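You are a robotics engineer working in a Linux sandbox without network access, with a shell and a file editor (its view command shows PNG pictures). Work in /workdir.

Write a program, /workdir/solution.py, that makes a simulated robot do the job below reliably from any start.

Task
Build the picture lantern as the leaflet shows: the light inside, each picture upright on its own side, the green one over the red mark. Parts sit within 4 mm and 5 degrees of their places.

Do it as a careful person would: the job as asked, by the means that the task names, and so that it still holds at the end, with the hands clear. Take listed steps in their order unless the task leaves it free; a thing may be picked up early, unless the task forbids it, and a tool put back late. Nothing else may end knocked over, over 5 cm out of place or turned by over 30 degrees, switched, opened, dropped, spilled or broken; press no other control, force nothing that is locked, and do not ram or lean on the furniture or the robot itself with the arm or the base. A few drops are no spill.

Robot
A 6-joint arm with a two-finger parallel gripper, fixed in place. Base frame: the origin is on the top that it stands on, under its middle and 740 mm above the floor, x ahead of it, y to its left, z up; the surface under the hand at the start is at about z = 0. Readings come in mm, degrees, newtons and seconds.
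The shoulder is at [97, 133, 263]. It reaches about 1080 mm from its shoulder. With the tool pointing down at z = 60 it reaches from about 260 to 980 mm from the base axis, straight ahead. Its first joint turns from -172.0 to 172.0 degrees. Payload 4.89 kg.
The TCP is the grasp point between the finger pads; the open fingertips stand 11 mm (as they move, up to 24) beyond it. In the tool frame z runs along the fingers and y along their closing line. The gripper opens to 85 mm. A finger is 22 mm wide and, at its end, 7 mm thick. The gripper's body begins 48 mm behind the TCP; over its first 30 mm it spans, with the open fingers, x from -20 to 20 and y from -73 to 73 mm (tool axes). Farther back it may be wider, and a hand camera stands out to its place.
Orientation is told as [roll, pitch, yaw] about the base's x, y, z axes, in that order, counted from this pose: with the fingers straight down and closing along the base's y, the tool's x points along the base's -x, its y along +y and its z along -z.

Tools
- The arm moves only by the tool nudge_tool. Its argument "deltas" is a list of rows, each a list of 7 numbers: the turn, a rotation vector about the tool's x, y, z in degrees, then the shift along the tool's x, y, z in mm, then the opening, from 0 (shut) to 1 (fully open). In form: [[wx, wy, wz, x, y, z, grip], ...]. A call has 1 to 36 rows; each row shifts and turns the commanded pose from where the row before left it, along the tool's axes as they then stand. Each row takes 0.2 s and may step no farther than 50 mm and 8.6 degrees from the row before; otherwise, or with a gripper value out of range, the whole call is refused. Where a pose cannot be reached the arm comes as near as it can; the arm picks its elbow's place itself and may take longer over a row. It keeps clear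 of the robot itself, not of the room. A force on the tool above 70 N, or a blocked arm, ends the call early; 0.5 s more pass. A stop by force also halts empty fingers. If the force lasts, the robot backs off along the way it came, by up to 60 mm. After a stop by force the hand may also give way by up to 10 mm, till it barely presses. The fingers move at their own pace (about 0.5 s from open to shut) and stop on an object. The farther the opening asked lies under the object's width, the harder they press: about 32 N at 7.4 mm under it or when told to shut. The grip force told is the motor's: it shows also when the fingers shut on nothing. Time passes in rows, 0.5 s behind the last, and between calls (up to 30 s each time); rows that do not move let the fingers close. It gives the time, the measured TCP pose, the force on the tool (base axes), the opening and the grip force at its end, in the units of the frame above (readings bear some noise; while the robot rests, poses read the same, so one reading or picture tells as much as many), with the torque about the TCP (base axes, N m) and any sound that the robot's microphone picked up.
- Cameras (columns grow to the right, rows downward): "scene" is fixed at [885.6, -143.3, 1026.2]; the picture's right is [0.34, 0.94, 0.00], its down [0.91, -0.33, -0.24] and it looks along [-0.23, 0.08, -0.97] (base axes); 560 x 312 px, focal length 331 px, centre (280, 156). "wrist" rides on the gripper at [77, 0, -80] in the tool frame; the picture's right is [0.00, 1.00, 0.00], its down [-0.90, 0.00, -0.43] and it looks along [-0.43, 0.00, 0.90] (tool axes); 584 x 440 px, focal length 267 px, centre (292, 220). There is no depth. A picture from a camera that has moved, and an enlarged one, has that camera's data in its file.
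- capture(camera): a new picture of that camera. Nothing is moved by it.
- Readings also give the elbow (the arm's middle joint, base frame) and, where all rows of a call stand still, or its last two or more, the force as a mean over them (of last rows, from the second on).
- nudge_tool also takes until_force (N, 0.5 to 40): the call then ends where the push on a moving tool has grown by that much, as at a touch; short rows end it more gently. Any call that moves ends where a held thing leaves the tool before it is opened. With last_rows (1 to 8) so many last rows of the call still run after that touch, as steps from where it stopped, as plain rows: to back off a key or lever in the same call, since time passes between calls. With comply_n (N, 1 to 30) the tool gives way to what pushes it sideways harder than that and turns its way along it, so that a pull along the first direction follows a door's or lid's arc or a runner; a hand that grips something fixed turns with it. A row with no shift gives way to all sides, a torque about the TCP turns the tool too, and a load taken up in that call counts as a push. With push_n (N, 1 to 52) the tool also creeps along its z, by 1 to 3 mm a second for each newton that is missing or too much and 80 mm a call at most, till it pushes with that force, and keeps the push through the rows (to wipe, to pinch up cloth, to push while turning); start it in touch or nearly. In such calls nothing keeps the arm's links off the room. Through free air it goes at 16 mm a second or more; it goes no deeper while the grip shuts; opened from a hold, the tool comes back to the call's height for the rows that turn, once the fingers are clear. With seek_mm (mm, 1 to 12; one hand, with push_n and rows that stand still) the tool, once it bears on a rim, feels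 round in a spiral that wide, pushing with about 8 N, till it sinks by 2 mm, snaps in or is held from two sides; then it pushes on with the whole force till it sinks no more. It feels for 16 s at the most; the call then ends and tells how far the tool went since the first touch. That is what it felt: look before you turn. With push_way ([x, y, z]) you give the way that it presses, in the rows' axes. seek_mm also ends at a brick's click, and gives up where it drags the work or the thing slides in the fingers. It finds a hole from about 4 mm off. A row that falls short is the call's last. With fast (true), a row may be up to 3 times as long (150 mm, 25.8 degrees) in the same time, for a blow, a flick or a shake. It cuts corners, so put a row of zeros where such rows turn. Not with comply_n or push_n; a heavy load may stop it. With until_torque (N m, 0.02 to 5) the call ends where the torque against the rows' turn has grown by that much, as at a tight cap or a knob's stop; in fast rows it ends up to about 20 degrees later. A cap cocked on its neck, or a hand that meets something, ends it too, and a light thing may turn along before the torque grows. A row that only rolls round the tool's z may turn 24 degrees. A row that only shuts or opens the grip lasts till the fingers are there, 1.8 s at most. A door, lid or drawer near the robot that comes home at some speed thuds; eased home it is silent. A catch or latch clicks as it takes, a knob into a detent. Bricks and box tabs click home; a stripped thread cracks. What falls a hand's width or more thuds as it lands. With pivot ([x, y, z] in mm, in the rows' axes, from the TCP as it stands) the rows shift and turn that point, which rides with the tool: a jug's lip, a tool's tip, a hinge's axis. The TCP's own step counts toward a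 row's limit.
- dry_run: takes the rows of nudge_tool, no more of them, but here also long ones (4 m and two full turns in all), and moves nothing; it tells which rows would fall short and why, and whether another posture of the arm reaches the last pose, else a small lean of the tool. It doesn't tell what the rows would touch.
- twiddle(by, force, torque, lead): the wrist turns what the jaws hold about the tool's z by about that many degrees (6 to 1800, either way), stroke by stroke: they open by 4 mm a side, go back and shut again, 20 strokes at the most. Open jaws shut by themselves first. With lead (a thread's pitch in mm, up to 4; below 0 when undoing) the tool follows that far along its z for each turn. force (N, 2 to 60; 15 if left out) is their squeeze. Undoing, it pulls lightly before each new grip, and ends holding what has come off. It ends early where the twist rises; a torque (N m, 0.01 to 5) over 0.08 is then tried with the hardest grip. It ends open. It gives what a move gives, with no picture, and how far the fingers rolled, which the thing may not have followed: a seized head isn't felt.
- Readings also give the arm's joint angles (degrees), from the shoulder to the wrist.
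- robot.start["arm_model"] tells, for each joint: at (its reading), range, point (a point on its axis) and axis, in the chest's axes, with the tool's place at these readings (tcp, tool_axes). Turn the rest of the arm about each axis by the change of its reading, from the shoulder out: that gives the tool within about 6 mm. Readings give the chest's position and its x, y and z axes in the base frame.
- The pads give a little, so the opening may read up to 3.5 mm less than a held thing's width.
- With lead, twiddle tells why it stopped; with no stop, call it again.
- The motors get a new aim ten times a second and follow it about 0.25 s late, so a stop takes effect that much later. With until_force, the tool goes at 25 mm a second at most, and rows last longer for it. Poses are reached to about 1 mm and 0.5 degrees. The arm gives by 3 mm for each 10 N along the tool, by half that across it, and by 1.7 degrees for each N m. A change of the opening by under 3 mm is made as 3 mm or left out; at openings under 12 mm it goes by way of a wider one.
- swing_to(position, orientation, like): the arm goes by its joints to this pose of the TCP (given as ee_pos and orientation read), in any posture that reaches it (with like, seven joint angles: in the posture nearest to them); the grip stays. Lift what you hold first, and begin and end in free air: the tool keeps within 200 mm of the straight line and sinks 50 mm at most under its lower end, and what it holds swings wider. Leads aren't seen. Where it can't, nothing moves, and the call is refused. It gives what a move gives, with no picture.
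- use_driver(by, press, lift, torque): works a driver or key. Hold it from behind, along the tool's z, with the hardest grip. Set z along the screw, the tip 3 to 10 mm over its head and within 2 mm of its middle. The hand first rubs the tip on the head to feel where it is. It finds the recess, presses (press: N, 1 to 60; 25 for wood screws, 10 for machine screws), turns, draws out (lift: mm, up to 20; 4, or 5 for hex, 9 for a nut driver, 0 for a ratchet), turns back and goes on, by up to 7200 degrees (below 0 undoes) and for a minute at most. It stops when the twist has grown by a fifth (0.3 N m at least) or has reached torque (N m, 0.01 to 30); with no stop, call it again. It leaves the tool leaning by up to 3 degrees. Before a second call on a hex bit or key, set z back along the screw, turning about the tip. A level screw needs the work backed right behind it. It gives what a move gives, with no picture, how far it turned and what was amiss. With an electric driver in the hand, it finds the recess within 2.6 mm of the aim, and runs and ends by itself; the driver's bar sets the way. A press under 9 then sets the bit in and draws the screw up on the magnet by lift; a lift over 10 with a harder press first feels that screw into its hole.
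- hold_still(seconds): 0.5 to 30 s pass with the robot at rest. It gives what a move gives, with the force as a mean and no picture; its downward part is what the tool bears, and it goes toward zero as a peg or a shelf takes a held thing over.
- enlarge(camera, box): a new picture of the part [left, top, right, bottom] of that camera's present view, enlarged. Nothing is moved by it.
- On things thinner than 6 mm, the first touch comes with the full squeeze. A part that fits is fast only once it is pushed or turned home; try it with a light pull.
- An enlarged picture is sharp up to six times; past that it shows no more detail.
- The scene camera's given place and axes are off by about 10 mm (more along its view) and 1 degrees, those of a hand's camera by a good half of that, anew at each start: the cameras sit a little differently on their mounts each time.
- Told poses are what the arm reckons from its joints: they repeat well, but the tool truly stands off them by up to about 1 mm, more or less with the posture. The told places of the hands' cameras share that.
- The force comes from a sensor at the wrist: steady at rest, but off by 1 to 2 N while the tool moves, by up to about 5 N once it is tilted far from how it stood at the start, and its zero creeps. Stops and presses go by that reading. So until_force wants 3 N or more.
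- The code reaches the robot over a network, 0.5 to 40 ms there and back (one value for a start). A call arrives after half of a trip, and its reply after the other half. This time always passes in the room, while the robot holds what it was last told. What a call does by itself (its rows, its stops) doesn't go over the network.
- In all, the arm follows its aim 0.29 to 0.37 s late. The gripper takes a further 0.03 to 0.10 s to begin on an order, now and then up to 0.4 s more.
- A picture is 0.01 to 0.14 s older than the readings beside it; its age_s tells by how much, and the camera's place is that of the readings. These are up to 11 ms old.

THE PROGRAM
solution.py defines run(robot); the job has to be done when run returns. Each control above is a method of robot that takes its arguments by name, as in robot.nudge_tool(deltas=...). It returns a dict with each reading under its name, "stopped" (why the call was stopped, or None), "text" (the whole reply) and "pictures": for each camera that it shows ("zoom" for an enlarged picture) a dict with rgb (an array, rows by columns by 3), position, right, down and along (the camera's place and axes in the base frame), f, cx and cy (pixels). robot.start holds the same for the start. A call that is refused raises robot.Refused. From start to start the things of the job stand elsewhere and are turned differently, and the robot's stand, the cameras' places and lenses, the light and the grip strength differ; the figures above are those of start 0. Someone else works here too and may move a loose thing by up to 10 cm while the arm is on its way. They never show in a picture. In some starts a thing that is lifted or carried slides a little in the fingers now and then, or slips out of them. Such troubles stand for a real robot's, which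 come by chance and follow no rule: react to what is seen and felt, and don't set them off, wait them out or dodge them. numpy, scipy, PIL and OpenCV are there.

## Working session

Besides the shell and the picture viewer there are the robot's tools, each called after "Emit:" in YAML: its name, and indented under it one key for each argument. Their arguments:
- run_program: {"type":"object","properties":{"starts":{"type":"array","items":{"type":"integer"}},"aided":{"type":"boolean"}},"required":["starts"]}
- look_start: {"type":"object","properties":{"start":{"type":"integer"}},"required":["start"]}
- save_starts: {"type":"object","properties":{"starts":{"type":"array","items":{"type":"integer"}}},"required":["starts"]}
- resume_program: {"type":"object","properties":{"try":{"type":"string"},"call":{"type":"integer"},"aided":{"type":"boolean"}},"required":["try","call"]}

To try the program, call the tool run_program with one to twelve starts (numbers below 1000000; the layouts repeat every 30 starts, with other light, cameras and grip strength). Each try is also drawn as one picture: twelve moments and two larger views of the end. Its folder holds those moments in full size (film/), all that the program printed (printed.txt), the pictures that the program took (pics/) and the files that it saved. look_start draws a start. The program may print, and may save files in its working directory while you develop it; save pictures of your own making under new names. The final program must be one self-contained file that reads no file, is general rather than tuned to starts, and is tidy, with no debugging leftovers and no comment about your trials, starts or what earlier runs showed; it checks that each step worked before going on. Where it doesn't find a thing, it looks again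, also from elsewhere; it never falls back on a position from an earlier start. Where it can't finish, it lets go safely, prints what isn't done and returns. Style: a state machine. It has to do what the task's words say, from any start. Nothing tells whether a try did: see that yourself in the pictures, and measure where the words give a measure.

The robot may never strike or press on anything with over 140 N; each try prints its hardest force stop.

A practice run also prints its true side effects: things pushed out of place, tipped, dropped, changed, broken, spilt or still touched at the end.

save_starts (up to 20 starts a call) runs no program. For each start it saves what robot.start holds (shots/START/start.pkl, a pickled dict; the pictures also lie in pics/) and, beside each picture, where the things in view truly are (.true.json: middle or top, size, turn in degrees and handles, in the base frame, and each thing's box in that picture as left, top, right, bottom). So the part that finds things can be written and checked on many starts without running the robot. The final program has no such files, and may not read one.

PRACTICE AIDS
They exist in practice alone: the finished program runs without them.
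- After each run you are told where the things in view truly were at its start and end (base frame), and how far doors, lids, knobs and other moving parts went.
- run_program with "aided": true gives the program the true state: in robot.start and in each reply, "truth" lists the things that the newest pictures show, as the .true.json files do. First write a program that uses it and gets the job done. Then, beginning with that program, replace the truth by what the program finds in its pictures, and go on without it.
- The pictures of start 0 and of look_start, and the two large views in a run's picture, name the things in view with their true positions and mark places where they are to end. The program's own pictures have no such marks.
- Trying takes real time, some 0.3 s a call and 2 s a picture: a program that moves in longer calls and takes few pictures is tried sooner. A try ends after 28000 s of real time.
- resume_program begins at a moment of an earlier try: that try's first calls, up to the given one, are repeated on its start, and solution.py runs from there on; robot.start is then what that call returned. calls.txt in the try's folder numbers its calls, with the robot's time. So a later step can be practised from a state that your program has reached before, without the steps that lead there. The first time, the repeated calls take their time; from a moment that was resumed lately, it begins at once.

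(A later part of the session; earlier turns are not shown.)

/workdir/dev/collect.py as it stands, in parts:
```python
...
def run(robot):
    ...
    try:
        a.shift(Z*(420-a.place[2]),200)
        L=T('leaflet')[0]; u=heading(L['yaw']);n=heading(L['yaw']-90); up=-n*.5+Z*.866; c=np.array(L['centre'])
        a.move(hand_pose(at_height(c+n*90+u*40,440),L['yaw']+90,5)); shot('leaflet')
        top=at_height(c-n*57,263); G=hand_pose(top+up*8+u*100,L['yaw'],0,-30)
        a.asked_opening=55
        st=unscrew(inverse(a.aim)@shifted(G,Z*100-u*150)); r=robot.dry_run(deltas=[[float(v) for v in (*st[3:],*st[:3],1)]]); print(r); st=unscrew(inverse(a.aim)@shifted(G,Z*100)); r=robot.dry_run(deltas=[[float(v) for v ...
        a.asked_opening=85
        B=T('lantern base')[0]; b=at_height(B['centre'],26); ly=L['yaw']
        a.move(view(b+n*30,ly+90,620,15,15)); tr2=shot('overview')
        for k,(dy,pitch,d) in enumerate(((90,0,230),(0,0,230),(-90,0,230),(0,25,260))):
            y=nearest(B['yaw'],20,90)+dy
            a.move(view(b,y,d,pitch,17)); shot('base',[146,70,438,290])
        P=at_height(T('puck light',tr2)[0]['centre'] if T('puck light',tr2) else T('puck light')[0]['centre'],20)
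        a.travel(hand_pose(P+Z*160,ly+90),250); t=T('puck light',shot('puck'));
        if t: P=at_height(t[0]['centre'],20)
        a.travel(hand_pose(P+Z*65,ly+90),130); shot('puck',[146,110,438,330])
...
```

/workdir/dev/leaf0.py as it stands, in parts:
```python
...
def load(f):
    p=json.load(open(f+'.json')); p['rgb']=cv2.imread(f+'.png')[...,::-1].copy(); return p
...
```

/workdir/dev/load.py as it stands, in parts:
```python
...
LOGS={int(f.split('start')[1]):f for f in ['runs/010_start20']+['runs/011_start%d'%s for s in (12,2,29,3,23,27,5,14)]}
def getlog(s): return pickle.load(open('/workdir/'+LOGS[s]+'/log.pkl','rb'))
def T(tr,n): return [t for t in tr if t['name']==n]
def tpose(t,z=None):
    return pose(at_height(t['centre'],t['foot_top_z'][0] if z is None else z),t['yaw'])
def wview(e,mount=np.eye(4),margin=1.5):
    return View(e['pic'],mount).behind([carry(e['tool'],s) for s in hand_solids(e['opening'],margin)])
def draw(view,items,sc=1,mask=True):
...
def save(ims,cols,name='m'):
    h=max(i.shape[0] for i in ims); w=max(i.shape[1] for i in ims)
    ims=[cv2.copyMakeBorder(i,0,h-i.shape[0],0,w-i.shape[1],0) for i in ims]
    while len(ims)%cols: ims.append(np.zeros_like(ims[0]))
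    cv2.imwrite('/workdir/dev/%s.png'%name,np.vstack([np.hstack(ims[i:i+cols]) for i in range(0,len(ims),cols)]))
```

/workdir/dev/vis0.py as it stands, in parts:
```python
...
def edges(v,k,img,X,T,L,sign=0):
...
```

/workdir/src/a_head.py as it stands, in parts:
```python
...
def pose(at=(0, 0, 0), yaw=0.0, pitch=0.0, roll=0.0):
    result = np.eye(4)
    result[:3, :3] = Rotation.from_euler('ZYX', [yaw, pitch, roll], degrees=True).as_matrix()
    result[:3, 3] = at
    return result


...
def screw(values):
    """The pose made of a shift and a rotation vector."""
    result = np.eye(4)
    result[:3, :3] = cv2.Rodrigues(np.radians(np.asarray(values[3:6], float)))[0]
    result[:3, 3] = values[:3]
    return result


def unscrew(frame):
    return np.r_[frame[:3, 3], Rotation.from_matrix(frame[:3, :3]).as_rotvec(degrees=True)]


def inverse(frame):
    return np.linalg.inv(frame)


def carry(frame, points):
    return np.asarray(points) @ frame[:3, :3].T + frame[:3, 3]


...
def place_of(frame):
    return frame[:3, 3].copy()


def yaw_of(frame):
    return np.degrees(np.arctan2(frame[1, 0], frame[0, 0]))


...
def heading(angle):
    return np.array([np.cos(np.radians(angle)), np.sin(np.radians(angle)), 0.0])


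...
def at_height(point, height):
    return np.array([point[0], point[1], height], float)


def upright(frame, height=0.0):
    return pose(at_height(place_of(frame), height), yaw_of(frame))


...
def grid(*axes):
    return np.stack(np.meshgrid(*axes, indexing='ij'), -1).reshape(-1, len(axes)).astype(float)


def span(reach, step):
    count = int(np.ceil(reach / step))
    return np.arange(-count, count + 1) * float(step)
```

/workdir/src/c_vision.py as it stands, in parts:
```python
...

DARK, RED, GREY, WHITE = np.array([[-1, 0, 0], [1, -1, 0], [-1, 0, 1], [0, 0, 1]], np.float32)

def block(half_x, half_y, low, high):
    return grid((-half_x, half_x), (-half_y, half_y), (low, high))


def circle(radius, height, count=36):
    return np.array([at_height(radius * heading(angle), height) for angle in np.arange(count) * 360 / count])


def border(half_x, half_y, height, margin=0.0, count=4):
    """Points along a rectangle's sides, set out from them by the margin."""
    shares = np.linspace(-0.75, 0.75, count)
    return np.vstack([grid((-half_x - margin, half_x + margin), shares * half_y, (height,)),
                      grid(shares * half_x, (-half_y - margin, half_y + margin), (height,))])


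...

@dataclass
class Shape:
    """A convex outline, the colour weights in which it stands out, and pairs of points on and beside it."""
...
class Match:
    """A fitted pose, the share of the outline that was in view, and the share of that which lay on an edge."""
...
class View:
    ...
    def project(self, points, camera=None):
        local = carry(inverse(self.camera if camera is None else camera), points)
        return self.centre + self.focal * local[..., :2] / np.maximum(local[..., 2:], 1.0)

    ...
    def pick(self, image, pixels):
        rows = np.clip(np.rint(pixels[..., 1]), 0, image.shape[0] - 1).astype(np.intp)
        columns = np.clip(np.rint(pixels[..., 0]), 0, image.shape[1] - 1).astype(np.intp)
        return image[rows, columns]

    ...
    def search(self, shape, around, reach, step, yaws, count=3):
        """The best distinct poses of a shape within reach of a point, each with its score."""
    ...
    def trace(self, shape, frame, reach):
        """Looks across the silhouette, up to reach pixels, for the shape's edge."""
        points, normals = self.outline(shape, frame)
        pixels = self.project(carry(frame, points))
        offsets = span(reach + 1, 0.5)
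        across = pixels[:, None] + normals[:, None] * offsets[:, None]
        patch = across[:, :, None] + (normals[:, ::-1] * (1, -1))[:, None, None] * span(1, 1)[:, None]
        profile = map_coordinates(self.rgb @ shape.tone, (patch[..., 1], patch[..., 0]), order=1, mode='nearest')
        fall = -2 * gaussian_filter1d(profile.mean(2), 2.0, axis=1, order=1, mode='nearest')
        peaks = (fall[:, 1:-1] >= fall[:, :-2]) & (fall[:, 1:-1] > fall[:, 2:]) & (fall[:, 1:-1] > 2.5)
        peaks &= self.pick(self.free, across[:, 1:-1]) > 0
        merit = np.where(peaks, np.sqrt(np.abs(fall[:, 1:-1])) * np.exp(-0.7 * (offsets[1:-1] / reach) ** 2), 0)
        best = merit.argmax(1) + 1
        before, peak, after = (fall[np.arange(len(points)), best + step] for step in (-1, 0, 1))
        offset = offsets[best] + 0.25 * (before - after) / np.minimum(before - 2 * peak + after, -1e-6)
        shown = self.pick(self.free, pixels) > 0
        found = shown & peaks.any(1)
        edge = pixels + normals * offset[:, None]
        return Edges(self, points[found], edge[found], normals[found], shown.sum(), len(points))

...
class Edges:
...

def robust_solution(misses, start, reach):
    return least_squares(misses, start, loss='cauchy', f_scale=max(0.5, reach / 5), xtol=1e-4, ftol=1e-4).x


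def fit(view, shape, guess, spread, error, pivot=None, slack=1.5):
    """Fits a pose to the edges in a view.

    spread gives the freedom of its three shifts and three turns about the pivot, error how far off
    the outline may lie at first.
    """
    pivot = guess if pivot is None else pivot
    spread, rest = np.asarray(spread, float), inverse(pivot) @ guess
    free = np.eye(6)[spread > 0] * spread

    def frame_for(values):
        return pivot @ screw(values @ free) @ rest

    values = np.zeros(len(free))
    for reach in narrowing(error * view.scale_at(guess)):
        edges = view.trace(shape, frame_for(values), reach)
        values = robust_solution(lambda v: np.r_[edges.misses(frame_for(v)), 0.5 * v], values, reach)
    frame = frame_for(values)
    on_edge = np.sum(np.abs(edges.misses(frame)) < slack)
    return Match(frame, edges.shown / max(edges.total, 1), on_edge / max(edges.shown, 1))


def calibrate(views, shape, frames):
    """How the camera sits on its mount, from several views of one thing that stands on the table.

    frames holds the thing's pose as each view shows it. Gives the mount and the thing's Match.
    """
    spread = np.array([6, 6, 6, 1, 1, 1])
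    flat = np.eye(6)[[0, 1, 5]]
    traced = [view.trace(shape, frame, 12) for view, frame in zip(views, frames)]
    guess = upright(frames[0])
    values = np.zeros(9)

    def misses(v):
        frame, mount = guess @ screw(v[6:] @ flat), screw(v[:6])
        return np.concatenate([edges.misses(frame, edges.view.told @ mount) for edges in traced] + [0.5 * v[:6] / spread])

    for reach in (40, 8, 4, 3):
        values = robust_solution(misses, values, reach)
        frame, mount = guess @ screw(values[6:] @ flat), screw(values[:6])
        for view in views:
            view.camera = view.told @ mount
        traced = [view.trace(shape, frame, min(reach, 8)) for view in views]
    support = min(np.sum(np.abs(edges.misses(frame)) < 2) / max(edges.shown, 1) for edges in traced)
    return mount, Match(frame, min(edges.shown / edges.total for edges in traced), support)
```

View /workdir/dev/m.png

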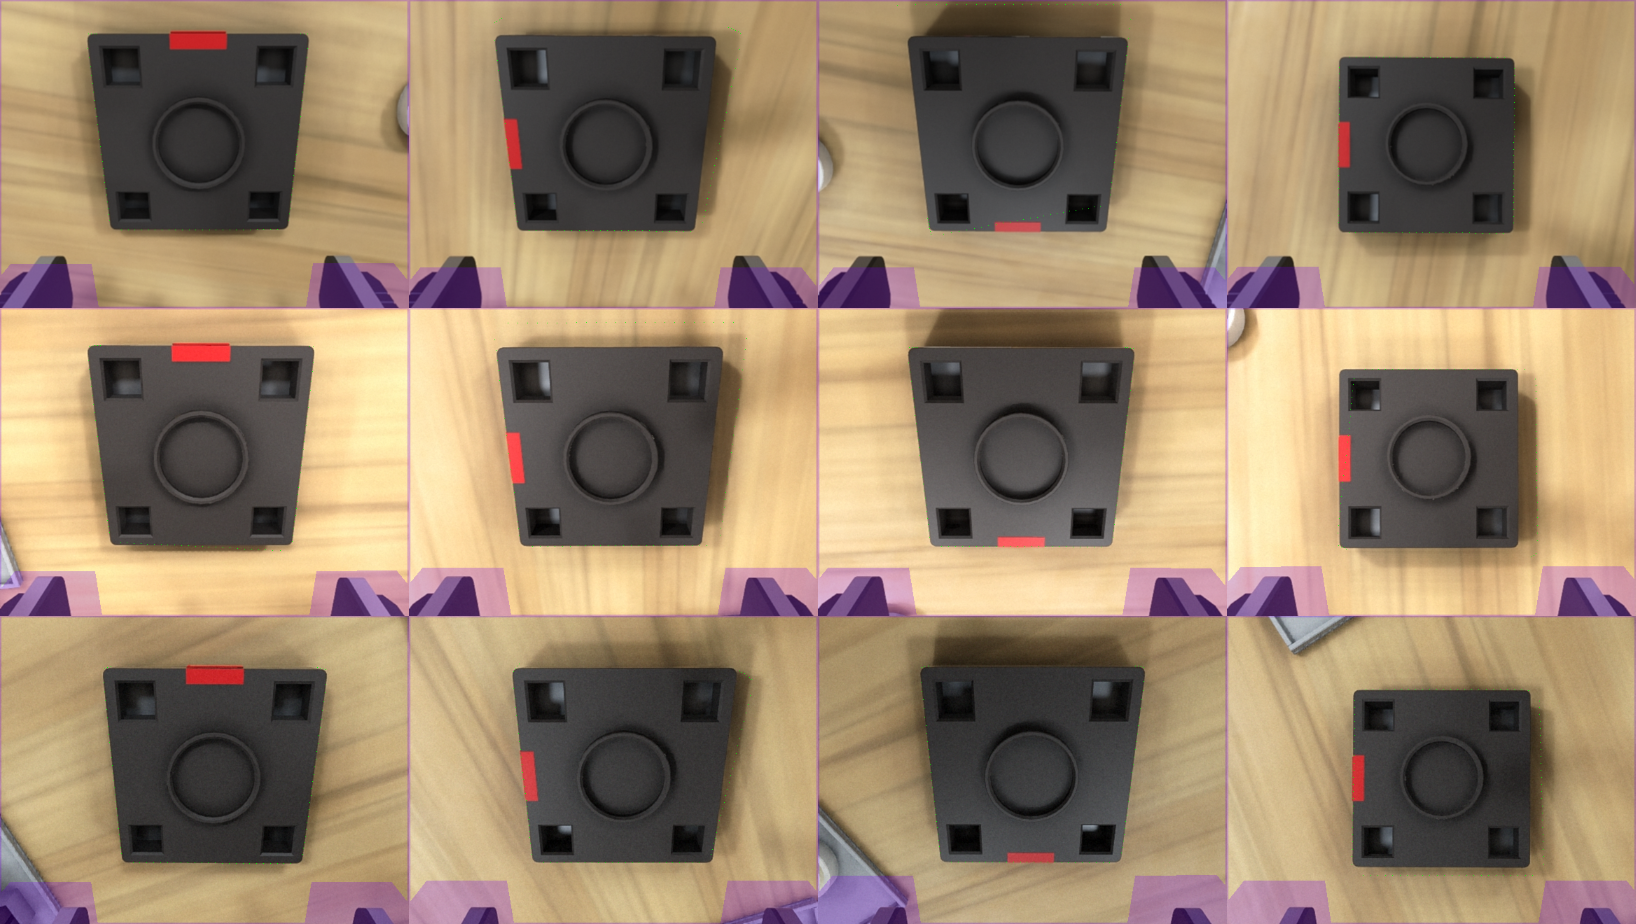

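```bash
cd /workdir && python3 - <<'E'
s=open('/workdir/src/c_vision.py').read()
a=s.index('def robust_solution'); b=s.index('def fit(')
s=s[:a]+'''def robust_solution(misses, values, reach):
    """The values, each of which is expected within 1 of zero, that leave the most misses small."""
    scale = max(0.6, reach / 4)
    steps = np.eye(len(values))
    for _ in range(6):
        miss = misses(values)
        slopes = np.column_stack([(misses(values + 1e-3 * step) - miss) / 1e-3 for step in steps])
        weighted = slopes.T / (scale ** 2 + miss ** 2) / 4
        values = values - np.linalg.solve(weighted @ slopes + steps, weighted @ miss + values)
    return values


'''+s[b:]
s=s.replace("lambda v: np.r_[edges.misses(frame_for(v)), 0.5 * v]","lambda v: edges.misses(frame_for(v))")
s=s.replace("""        merit = np.where(peaks, np.sqrt(np.abs(fall[:, 1:-1])) * np.exp(-0.7 * (offsets[1:-1] / reach) ** 2), 0)
""","""        level = self.pick(self.rgb, across[:, 1:-1]) @ np.abs(shape.tone) + 10
        merit = np.where(peaks, fall[:, 1:-1] / level * np.exp(-(offsets[1:-1] / reach) ** 2), 0)
""")
a=s.index('    spread = np.array([6, 6, 6, 1, 1, 1])')
s=s[:a]+'''    free = np.diag([8, 8, 8, 1, 1, 1, 20, 20, 0, 0, 0, 5.0])
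    free = free[free.any(1)]
    traced = [view.trace(shape, frame, 4) for view, frame in zip(views, frames)]

    def unpack(values):
        return screw((values @ free)[:6]), upright(frames[0]) @ screw((values @ free)[6:])

    def misses(values):
        mount, frame = unpack(values)
        return np.concatenate([edges.misses(frame, edges.view.told @ mount) for edges in traced])

    values = np.zeros(len(free))
    for reach in (40, 10, 4, 2.5):
        values = robust_solution(misses, values, reach)
        mount, frame = unpack(values)
        for view in views:
            view.camera = view.told @ mount
        if reach <= 10:
            traced = [view.trace(shape, frame, 4) for view in views]
    support = min(np.sum(np.abs(edges.misses(frame)) < 2) / max(edges.shown, 1) for edges in traced)
    return mount, Match(frame, min(edges.shown / edges.total for edges in traced), support)
'''
open('/workdir/src/c_vision.py','w').write(s)
E
cat > dev/t1.py <<'E'
exec(open('dev/load.py').read())
BASE=Shape(block(63,63,0,26),DARK,border(63,63,26,-10),border(63,63,12,16),0.6,90,True)
K={}; ims=[]
for s in LOGS:
    log=getlog(s); t=time.time()
    tb=tpose(T(log[2]['truth'],'lantern base')[0])
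    v=wview(log[2],margin=8)
    c=v.search(BASE,place_of(tb)+[100,50,0],400,10,np.arange(0,90,15))
    m=fit(v,BASE,c[0][1],(20,20,0,0,0,15),15)
    vs=[wview(e,margin=12) for e in log[3:7]+[log[11],log[2]]]; fr=[]; sup=[]
    for v in vs:
        c=v.search(BASE,place_of(m.frame),60,5,yaw_of(m.frame)+span(10,5),1)
        mm=fit(v,BASE,c[0][1],(20,20,10,1,1,15),12); fr.append(mm.frame); sup.append(round(mm.support,2))
    mount,M=calibrate(vs,BASE,fr)
    print(s,np.array(sup),unscrew(mount),unscrew(inverse(tb)@M.frame),M.seen,round(M.support,2),round(time.time()-t,2))
    print('      ',np.array([np.sqrt(np.mean(np.clip(v.trace(BASE,M.frame,3).misses(M.frame),-1.5,1.5)**2)) for v in vs]),np.array([np.median(v.trace(BASE,M.frame,3).misses(M.frame)) for v in vs]))
    K[s]=(mount,M.frame)
pickle.dump(K,open('dev/K.pkl','wb'))
E
python3 dev/t1.py
```

```text
20 [0.91 0.85 0.71 0.94 1.   0.94] [ 2.27 -7.03 -3.06  0.28 -0.36  0.06] [-1.04  1.19  0.    0.    0.   -0.25] 1.0 0.82 0.35
       [0.58 0.55 0.56 0.39 0.46 0.41] [ 0.29  0.01 -0.19 -0.1   0.07  0.11]
12 [0.72 0.77 0.9  0.94 1.   0.94] [ 5.15  1.13 -8.12 -0.36  0.54 -0.07] [ 0.84 -0.87  0.    0.    0.    0.16] 1.0 0.73 0.31
       [0.79 0.61 0.79 1.07 0.44 0.48] [ 0.09  0.06 -0.04 -0.22  0.02  0.09]
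2 [0.9  0.9  0.89 0.94 1.   0.94] [ 1.72  0.24  4.42 -0.21  0.11  0.07] [ 0.64 -0.33  0.    0.    0.    0.14] 1.0 0.88 0.29
       [0.51 0.33 0.54 0.55 0.43 0.45] [ 0.04  0.01 -0.02  0.08  0.03  0.12]
29 [0.97 0.9  0.65 0.91 0.88 0.94] [  2.65   8.86 -12.7   -0.1    0.09   0.16] [-0.48  0.16  0.    0.    0.   -0.38] 1.0 0.9 0.29
       [0.34 0.68 0.33 0.42 0.5  0.46] [ 0.03 -0.05 -0.03 -0.02  0.05  0.22]
3 [0.98 0.8  0.9  0.61 0.89 0.94] [ 0.39  1.56 -6.97 -0.49  0.38 -1.28] [0.71 5.26 0.   0.   0.   1.34] 1.0 0.46 0.3
       [0.95 0.89 0.68 0.79 0.57 0.55] [-0.12  0.49 -0.16  0.38  0.02  0.05]
23 [0.95 0.88 0.89 0.94 1.   0.94] [-2.16 -4.53 -8.99 -0.05  0.32  0.3 ] [ 1.03  0.96  0.    0.    0.   -0.21] 1.0 0.9 0.28
       [0.69 0.71 0.5  0.42 0.46 0.48] [ 0.1   0.1  -0.09 -0.31  0.03  0.28]
27 [0.82 0.82 0.82 0.94 1.   0.94] [ 1.47 -8.46 -9.56  0.01  0.14  0.36] [-1.4   0.91  0.    0.    0.    0.43] 1.0 0.8 0.28
       [0.56 0.56 0.54 0.28 0.47 0.43] [ 0.01  0.19 -0.07 -0.05  0.13  0.08]
5 [0.94 0.92 0.94 0.94 1.   0.94] [-3.68  7.49 -2.45  0.08 -0.    0.06] [-0.66  1.03  0.    0.    0.   -0.42] 1.0 0.93 0.31
       [0.42 0.33 0.25 1.17 0.43 0.39] [ 0.05  0.07 -0.05 -0.26  0.06  0.09]
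14 [0.95 0.84 0.72 0.94 0.9  0.94] [-4.51 -2.82 -8.97  0.16 -0.4   0.  ] [-0.64 -0.92  0.    0.    0.   -0.35] 1.0 0.87 0.28
       [0.49 0.6  0.44 0.44 0.39 0.42] [ 0.01  0.05 -0.06 -0.13  0.1   0.18]
```

```bash
cd /workdir && cat > dev/t2.py <<'E'
exec(open('dev/load.py').read())
BASE=Shape(block(63,63,0,26),DARK,border(63,63,26,-10),border(63,63,12,16),0.6,90,True)
K=pickle.load(open('dev/K.pkl','rb')); ims=[]
for s in (3,12,5):
    log=getlog(s); mount,fr=K[s]
    for e in log[3:7]:
        v=wview(e,mount)
        if s==3:
            v=wview(e); c=v.search(BASE,place_of(fr),60,5,yaw_of(fr)+span(10,5),1); f=fit(v,BASE,c[0][1],(20,20,10,1,1,15),12).frame
        else: f=fr
        ed=v.trace(BASE,f,4); im=draw(v,[],1); m=ed.misses(f)
        for p,n,d in zip(ed.pixels,ed.normals,m):
            cv2.line(im,tuple(np.int32(p+.5).tolist()),tuple(np.int32(p+.5+n*d*12).tolist()),(0,255,0))
        ims.append(im[:400,80:500])
save(ims,4)
E
python3 dev/t2.py
```

```text
(no output)
```

View /workdir/dev/m.png

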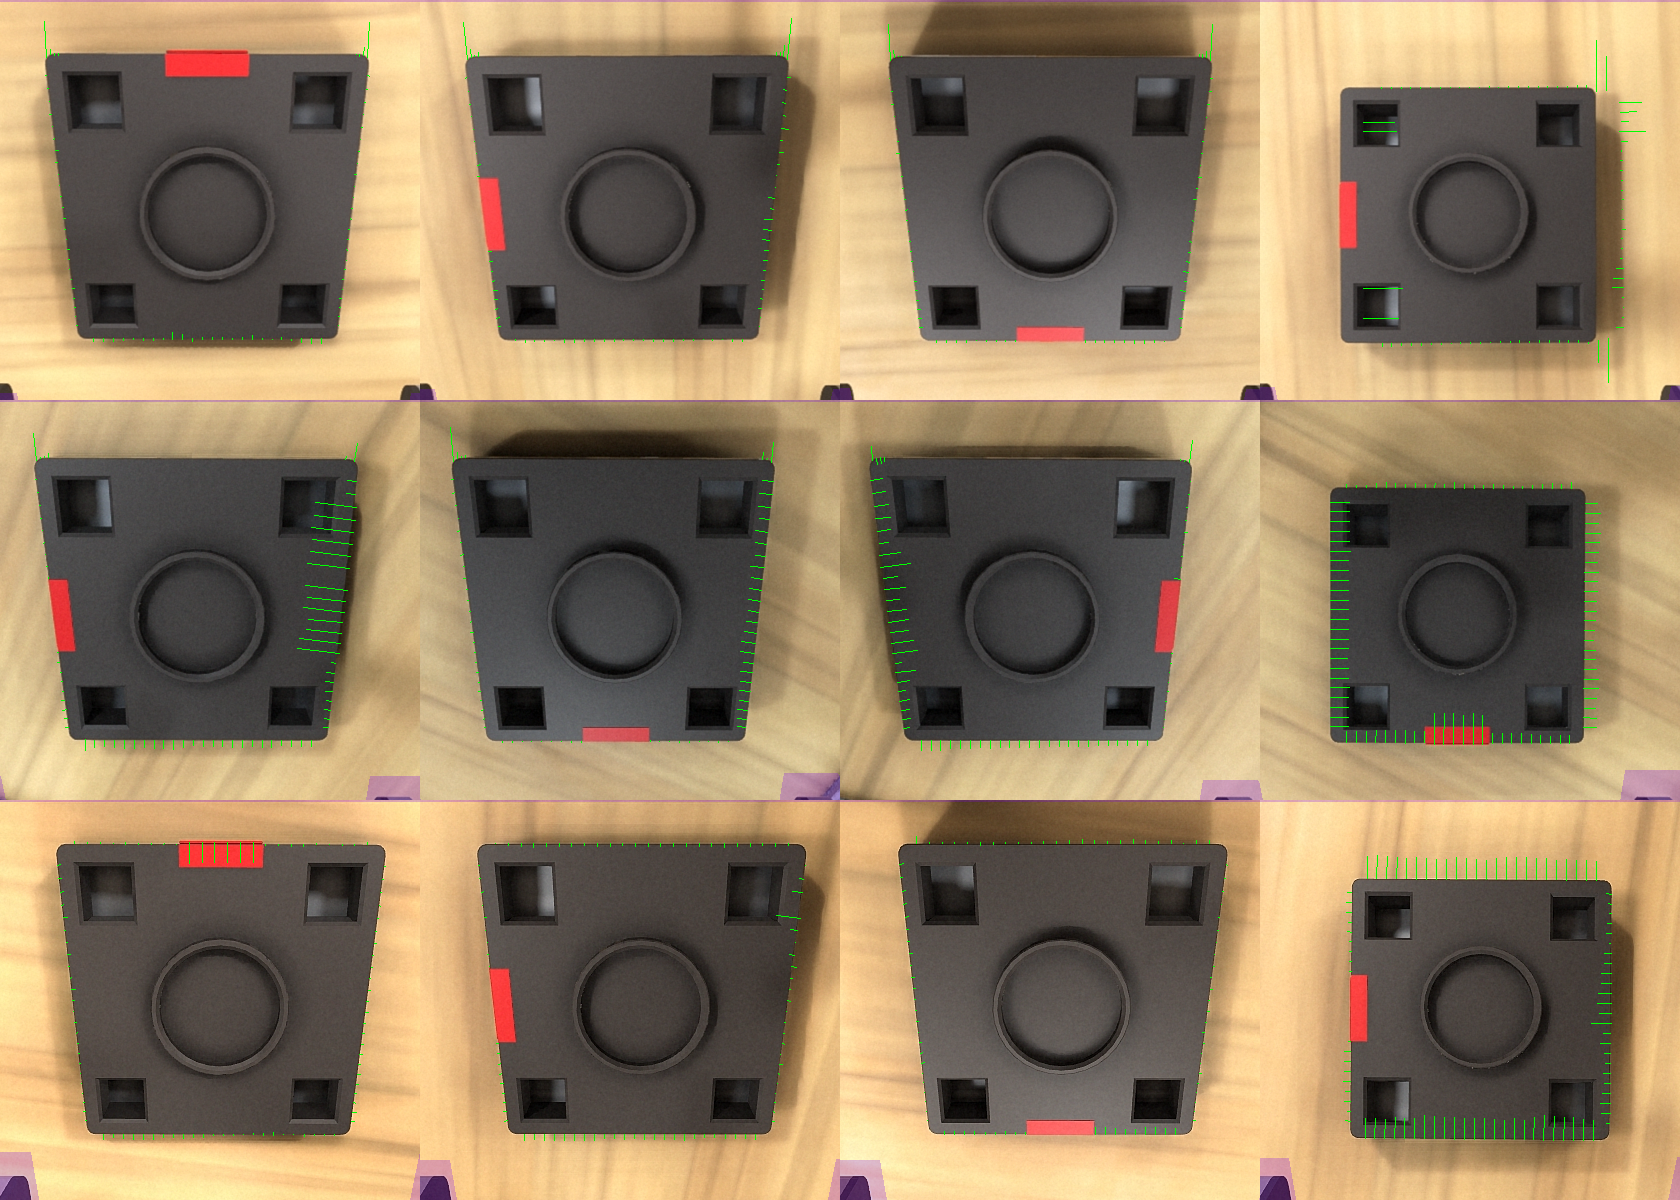

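```bash
cd /workdir && python3 - <<'E'
s=open('/workdir/src/c_vision.py').read()
a=s.index('        offsets = span(reach + 1, 0.5)'); b=s.index('        shown = self.pick(self.free, pixels) > 0')
s=s[:a]+'''        offsets = span(reach + 8, 0.5)
        across = pixels[:, None] + normals[:, None] * offsets[:, None]
        along = (normals[:, ::-1] * (1, -1))[:, None]
        profile = np.mean([cv2.remap(self.rgb, np.float32(across + side * along), None, cv2.INTER_LINEAR,
                                     borderMode=cv2.BORDER_REPLICATE) for side in (-1, 0, 1)], 0)
        fall = falling(profile @ shape.tone, 1)
        relative = np.log(profile + 10) @ shape.tone
        sharpness = falling(relative, 1) - falling(relative, 3.5)
        peaks = (fall >= np.roll(fall, 1, 1)) & (fall > np.roll(fall, -1, 1)) & (fall > 2.5) & (sharpness > 0.01)
        peaks &= (np.abs(offsets) <= reach) & (self.pick(self.free, across) > 0)
        best = np.where(peaks, sharpness * np.exp(-(offsets / reach) ** 2), 0).argmax(1)
        before, peak, after = (fall[np.arange(len(points)), best + step] for step in (-1, 0, 1))
        offset = offsets[best] + 0.25 * (before - after) / np.minimum(before - 2 * peak + after, -1e-6)
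'''+s[b:]
s=s.replace('''@dataclass
class Shape:''','''def falling(profiles, blur):
    """How steeply half-pixel profiles fall, to the pixel."""
    return -2 * gaussian_filter1d(profiles, 2 * blur, axis=1, order=1, mode='nearest')


@dataclass
class Shape:''')
s=s.replace("[[-1, 0, 0], [1, -1, 0]","[[-1.5, 0, 0.75], [1, -1, 0]")
open('/workdir/src/c_vision.py','w').write(s)
E
sed -i 's/border(63,63,26,-10),border(63,63,12,16),0.6/border(63,63,26,-8),border(63,63,14,13),0.8/; s/log\[3:7\]+/log[3:6]+/' dev/t1.py; python3 dev/t1.py
```

```text
20 [0.91 0.86 0.86 1.   0.9 ] [ 2.24 -7.1  -3.25  0.27 -0.35  0.01] [-1.04  1.07  0.    0.    0.   -0.2 ] 1.0 0.82 0.31
       [0.44 0.49 0.49 0.46 0.21] [ 0.17 -0.05 -0.11  0.03  0.14]
12 [0.73 0.9  0.89 1.   0.9 ] [ 5.11  0.87 -7.73 -0.42  0.54 -0.05] [ 1.03 -0.7   0.    0.    0.    0.15] 1.0 0.76 0.26
       [0.87 0.41 0.49 0.46 0.3 ] [ 0.12 -0.11 -0.04  0.08  0.15]
2 [0.9 0.9 0.9 1.  0.9] [ 1.75  0.15  4.46 -0.26  0.1   0.06] [ 0.68 -0.27  0.    0.    0.    0.16] 1.0 0.9 0.25
       [0.31 0.26 0.29 0.45 0.21] [ 0.03 -0.03  0.01  0.05  0.17]
29 [0.97 0.9  0.9  0.88 0.9 ] [  2.66   8.75 -12.74  -0.16   0.1    0.11] [-0.53  0.19  0.    0.    0.   -0.32] 1.0 0.9 0.25
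       [0.3  0.43 0.32 0.52 0.32] [ 0.04  0.   -0.09  0.06  0.27]
3 [0.98 0.9  0.9  1.   0.9 ] [ 0.6   5.05 -6.03  0.26  0.14 -0.19] [ 0.8  -0.96  0.    0.    0.    0.24] 1.0 0.9 0.24
       [0.3  0.39 0.22 0.36 0.25] [-0.05  0.12 -0.06  0.06  0.17]
23 [0.95 0.89 0.89 1.   0.9 ] [-2.27 -3.88 -8.8  -0.01  0.35  0.24] [ 0.99  0.9   0.    0.    0.   -0.15] 1.0 0.84 0.24
       [0.44 0.47 0.5  0.48 0.35] [ 0.06  0.05 -0.14  0.04  0.29]
27 [0.82 0.82 0.82 1.   0.9 ] [ 1.46 -8.54 -9.73 -0.01  0.14  0.34] [-1.43  0.92  0.    0.    0.    0.4 ] 1.0 0.82 0.24
       [0.4  0.49 0.49 0.46 0.25] [-0.09  0.08 -0.04  0.1   0.11]
5 [0.98 0.94 0.94 1.   0.9 ] [-3.75  7.26 -2.55  0.02  0.04 -0.03] [-0.68  0.99  0.    0.    0.   -0.32] 1.0 0.9 0.25
       [0.4  0.23 0.22 0.43 0.1 ] [ 0.03  0.04 -0.06  0.05  0.05]
14 [0.95 0.86 0.9  0.9  0.9 ] [-4.6  -2.52 -8.85  0.17 -0.37 -0.03] [-0.69 -0.96  0.    0.    0.   -0.28] 1.0 0.89 0.24
       [0.4  0.51 0.43 0.35 0.27] [-0.04  0.05 -0.01  0.08  0.18]
```

```bash
cd /workdir && cat > dev/t3.py <<'E'
exec(open('dev/load.py').read())
K=pickle.load(open('dev/K.pkl','rb')); ims=[]
def multi(views,mk,p0,fr0,reaches=(10,5,3,3)):
    x=np.r_[0,0,0,p0].astype(float)
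    for r in reaches:
        sh=mk(x[3:]); fr=fr0@pose([x[0],x[1],0],x[2]); obs=[]
        for v in views:
            ed=v.trace(sh,fr,r)
            # barycentric-ish: linear map of dims by nearest corner pair
            W=[]
            for p in ed.points:
                best=None
                C=sh.corners
                d=np.linalg.norm(C-p,axis=1); i=d.argmin()
                u=C-C[i]; L=(u*u).sum(1); t=(u@(p-C[i]))/np.maximum(L,1e-9); err=np.linalg.norm(C[i]+t[:,None]*u-p,axis=1)+(t<0)*9+(L==0)*9; j=err.argmin()
                w=np.zeros(len(C)); w[i]=1-t[j]; w[j]+=t[j]; W.append(w)
            obs.append((ed,np.array(W)))
        def res(x):
            C=mk(x[3:]).corners; fr=fr0@pose([x[0],x[1],0],x[2])
            return np.concatenate([((e.view.project(carry(fr,W@C))-e.pixels)*e.normals).sum(1) for e,W in obs if len(W)]+[(x[3:]-p0)*.02])
        r_=least_squares(res,x,loss='cauchy',f_scale=max(.5,r/5)); x=r_.x
    return x,np.median(abs(r_.fun)),mk(x[3:]),fr0@pose([x[0],x[1],0],x[2])
for s in LOGS:
    log=getlog(s); mount,fr=K[s]; V=[wview(e,mount) for e in log]
    t=T(log[9]['truth'],'lantern roof')[0]
    x,r,sh,f=multi([V[9],V[10],V[2]],lambda p:Shape(grid((-p[0],p[0]),(-p[0],p[0]),(p[1],)),RED),[66,10],tpose(t))
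    print(s,'roof',x,round(r,2),end=' ')
    ps=T(log[11]['truth'],'grooved post'); y=ps[0]['yaw']; C=np.mean([t['centre'] for t in ps],0)+heading(y)*66
    x,r,sh,f=multi([V[11],V[2],V[12],V[13],V[14],V[15]],lambda p:Shape(block(p[0],p[1],0,p[2]),GREY,sunk=True),[130,100,10],pose(at_height(C,0),y))
    print('tray',x,round(r,2),end=' ')
    if s in(12,2,29): ims+= [draw(V[i],[(sh,f)]) for i in (11,12)]
    t=T(log[8]['truth'],'puck light')[0]
    x,r,sh,f=multi([V[7],V[8]],lambda p:Shape(np.vstack([circle(p[0],0),circle(p[0],p[1])]),WHITE),[25,20],tpose(t))
    print('puck',x,round(r,2))
    if s in(12,2,29): ims+= [draw(V[8],[(sh,f)])]
save(ims,3)
E
python3 dev/t3.py
```

```text
20 roof [-0.2   0.58 -0.36 66.1  11.05] 0.07 tray [ -1.19   0.46   0.04 130.58 100.62   7.88] 0.13 puck [ 0.46  2.74  0.96 25.28 14.49] 0.14
12 roof [ 0.73 -1.01  0.19 66.   11.65] 0.08 tray [  1.15  -0.32  -0.09 130.22 100.16   9.18] 0.29 puck [ 1.38 -1.14 -0.86 25.27 14.37] 0.13
2 roof [ 0.8   0.33 -0.16 66.22 10.78] 0.12 tray [  0.99  -0.05   0.44 129.93  99.96   9.46] 0.14 puck [ 0.93  0.4   0.12 25.19 14.6 ] 0.14
29 roof [ 0.55 -0.99 -0.49 66.26 11.19] 0.11 tray [ -0.65   0.64   0.09 130.24 100.13   9.28] 0.2 puck [ 0.96 -1.37 -0.31 25.23 14.55] 0.12
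3 roof [ 0.37 -1.51 -0.12 66.36 10.35] 0.1 tray [  1.16  -0.43   0.41 130.11 100.15   9.16] 0.16 puck [ 0.43 -1.57 -1.03 25.28 14.35] 0.12
23 roof [ 0.74  1.33 -0.14 66.37 10.87] 0.11 tray [ -0.05   1.31   0.2  130.08 100.18   9.37] 0.11 puck [ 0.15 -2.27 -0.74 25.26 14.49] 0.13
27 roof [ 0.92  1.76 -0.4  66.27 11.28] 0.09 tray [ -1.18   0.27   0.44 129.96  99.9    9.68] 0.17 puck [-0.98 -1.85 -0.04 25.27 14.48] 0.11
5 roof [-1.72  0.89  0.25 66.14 11.11] 0.11 tray [ -0.68   1.04   0.07 130.02 100.04   8.85] 0.16 puck [-0.07  2.59 -0.08 25.23 14.24] 0.13
14 roof [-1.64 -0.14 -0.47 65.98 11.7 ] 0.12 tray [ -1.03  -0.6    0.04 130.41 100.37   8.45] 0.18 puck [-1.57 -0.43 -1.39 25.2  14.55] 0.13
```

View /workdir/dev/m.png

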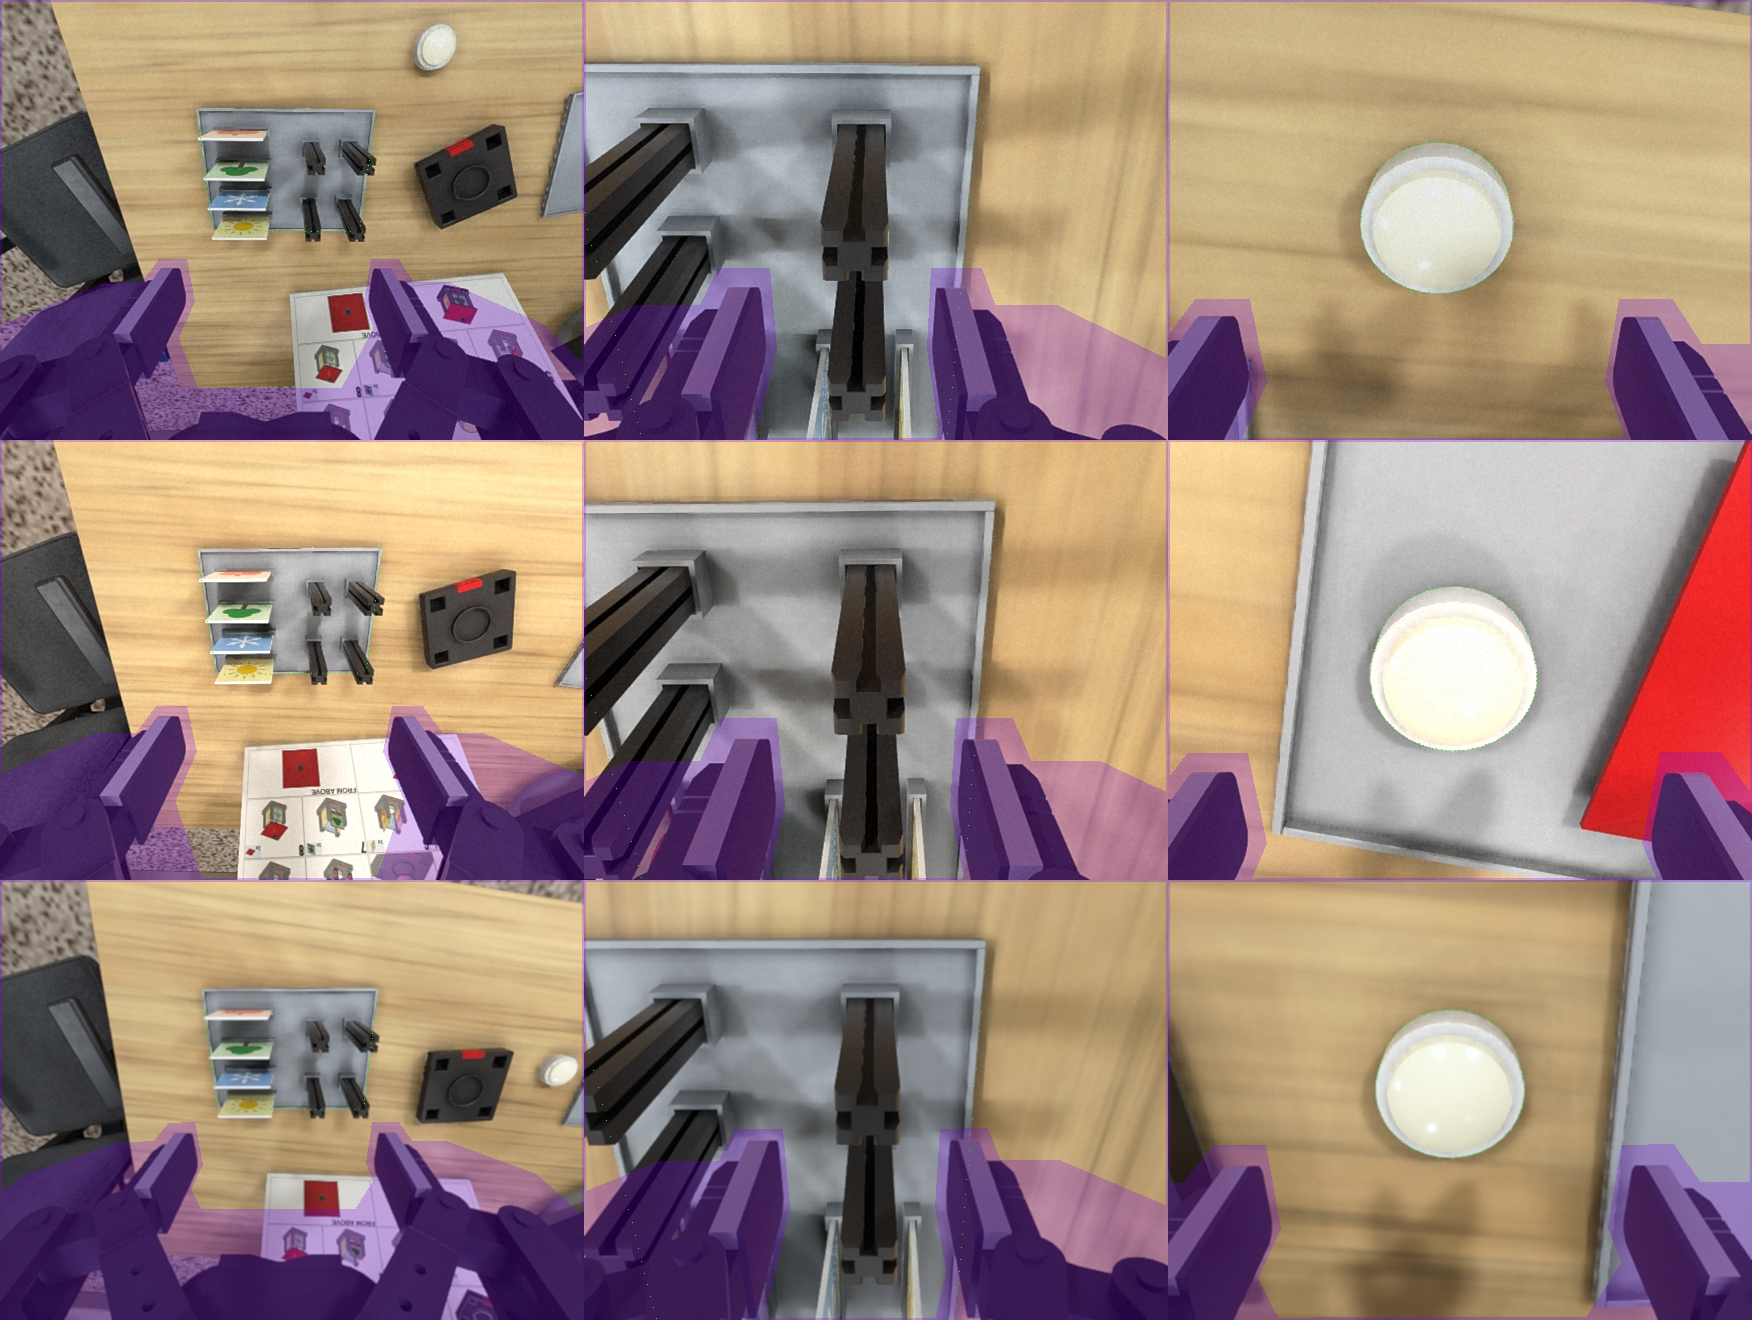

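```bash
cd /workdir && python3 - <<'E'
s=open('dev/t3.py').read()
open('dev/multi.py','w').write(s[:s.index('for s in LOGS')])
E
cat > dev/t4.py <<'E'
exec(open('dev/multi.py').read())
for s in LOGS:
    log=getlog(s); mount,fr=K[s]; V=[wview(e,mount) for e in log]
    t=T(log[8]['truth'],'puck light')[0]
    tb=tpose(T(log[2]['truth'],'lantern base')[0]); db=place_of(fr)-place_of(tb)
    x,r,sh,f=multi([V[7],V[8],V[2],V[11],V[9],V[10]],lambda p:Shape(np.vstack([circle(p[0],p[1]),circle(p[0],p[2])]),WHITE),[25,2,17],upright(tpose(t),t['foot_top_z'][0]),(6,3,2,2))
    d=place_of(f)-place_of(tpose(t))-db
    print(s,'puck',x[3:],round(r,2),d@log[8]['tool'][:3,:3])
log=pickle.load(open('runs/006_start0/log.pkl','rb'))
k=screw(np.load('dev/k0.npy')[:6])
print([(i,e['name']) for i,e in enumerate(log)])
es=[e for e in log if e['name'].startswith('puck')]
save([e['pic']['rgb'][...,::-1] for e in es],3)
E
python3 dev/t4.py
```

```text
20 puck [24.89  2.81 16.91] 0.12 [0.04 0.34 0.  ]
12 puck [24.89  2.92 16.87] 0.14 [ 0.93 -0.48 -0.  ]
2 puck [24.96  1.67 15.99] 0.16 [ 0.08 -0.12  0.  ]
29 puck [24.89  3.23 17.06] 0.15 [-0.27 -0.07 -0.  ]
3 puck [24.99  2.23 16.23] 0.16 [ 0.27 -0.73 -0.  ]
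23 puck [24.9   2.78 16.88] 0.16 [0.32 0.24 0.  ]
27 puck [24.94  2.56 16.61] 0.12 [-0.17 -0.43 -0.  ]
5 puck [24.89  2.78 16.44] 0.14 [-0.39  0.34 -0.  ]
14 puck [24.95  1.89 16.16] 0.14 [0.73 0.53 0.  ]
[(0, 'base'), (1, 'base'), (2, 'base'), (3, 'base'), (4, 'base'), (5, 'base'), (6, 'base'), (7, 'base'), (8, 'base'), (9, 'base'), (10, 'puck light'), (11, 'puck light'), (12, 'puck light'), (13, 'puck light'), (14, 'lantern roof'), (15, 'lantern roof'), (16, 'lantern roof'), (17, 'lantern roof')]
```

View /workdir/dev/m.png

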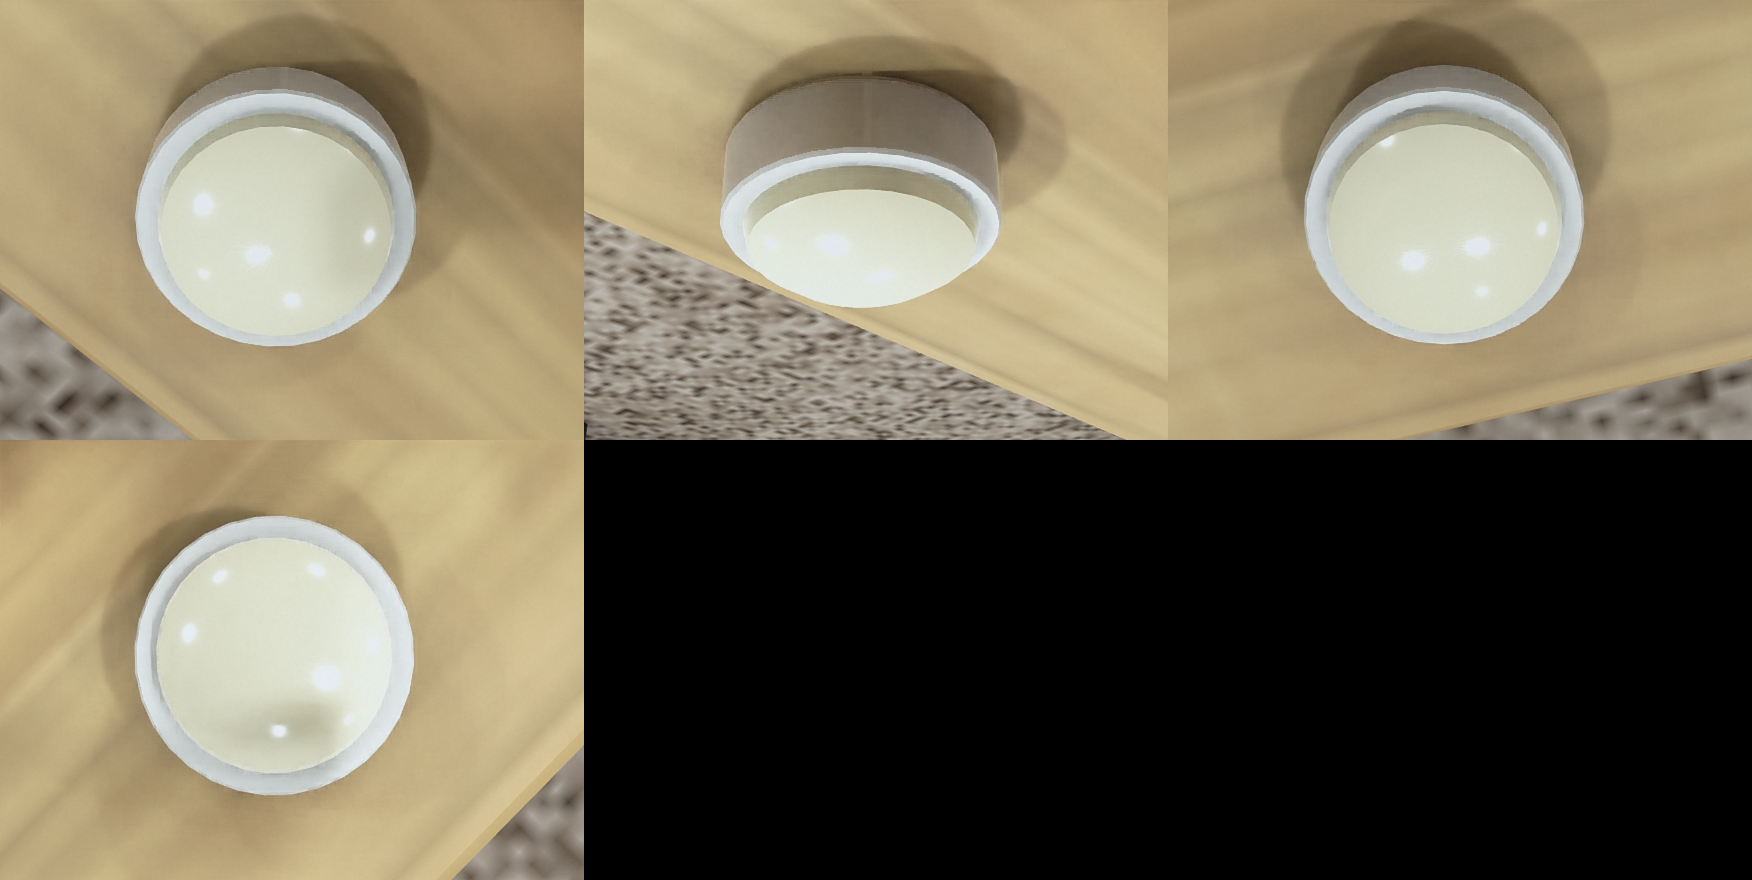

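```bash
cd /workdir && cat > dev/t5.py <<'E'
exec(open('dev/multi.py').read())
def mk(p): return Shape(np.array([[s*p[0],y,z] for s in (-1,1) for y,z in ((p[1],p[2]),(p[3],p[4]))]),WHITE)
for s in LOGS:
    log=getlog(s); mount,fr=K[s]; V=[wview(e,mount) for e in log]
    t=T(log[0]['truth'],'leaflet')[0]
    x,r,sh,f=multi([V[0],V[1]],mk,[210,-97,7,56,264],tpose(t,0),(10,5,3,2))
    print(s,x,round(r,2),t['size'])
    if s in (12,29,3): ims+=[draw(V[i],[(sh,f)]) for i in (0,1)]
    t=T(log[2]['truth'],'leaflet')
save(ims,2)
E
python3 dev/t5.py
```

```text
20 [ -1.25  -0.58   0.06 209.8  -96.33   7.95  55.33 266.61] 0.15 [420.0, 193.0, 265.0]
12 [  0.88  -1.29  -0.14 208.32 -96.87  16.74  55.88 266.77] 0.26 [420.0, 193.0, 265.0]
2 [  1.31  -1.05  -0.4  210.46 -96.54   7.32  55.53 266.31] 0.18 [420.0, 193.0, 265.0]
29 [ -0.79   0.08   0.11 209.73 -96.75  10.55  55.74 267.21] 0.22 [420.0, 193.0, 265.0]
3 [  1.5   -0.88   0.24 208.29 -98.31  19.2   57.32 264.01] 0.18 [420.0, 193.0, 265.0]
23 [ -0.8    1.33   0.16 211.22 -98.05   9.5   57.05 263.83] 0.18 [420.0, 193.0, 265.0]
27 [ -1.17   0.31   0.04 210.29 -96.26   7.55  55.26 266.69] 0.17 [420.0, 193.0, 265.0]
5 [ -1.39   1.33  -0.59 211.24 -97.42   6.11  56.42 263.43] 0.16 [420.0, 193.0, 265.0]
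14 [ -2.65  -0.21  -0.22 211.93 -97.44   5.67  56.45 263.69] 0.18 [420.0, 193.0, 265.0]
```

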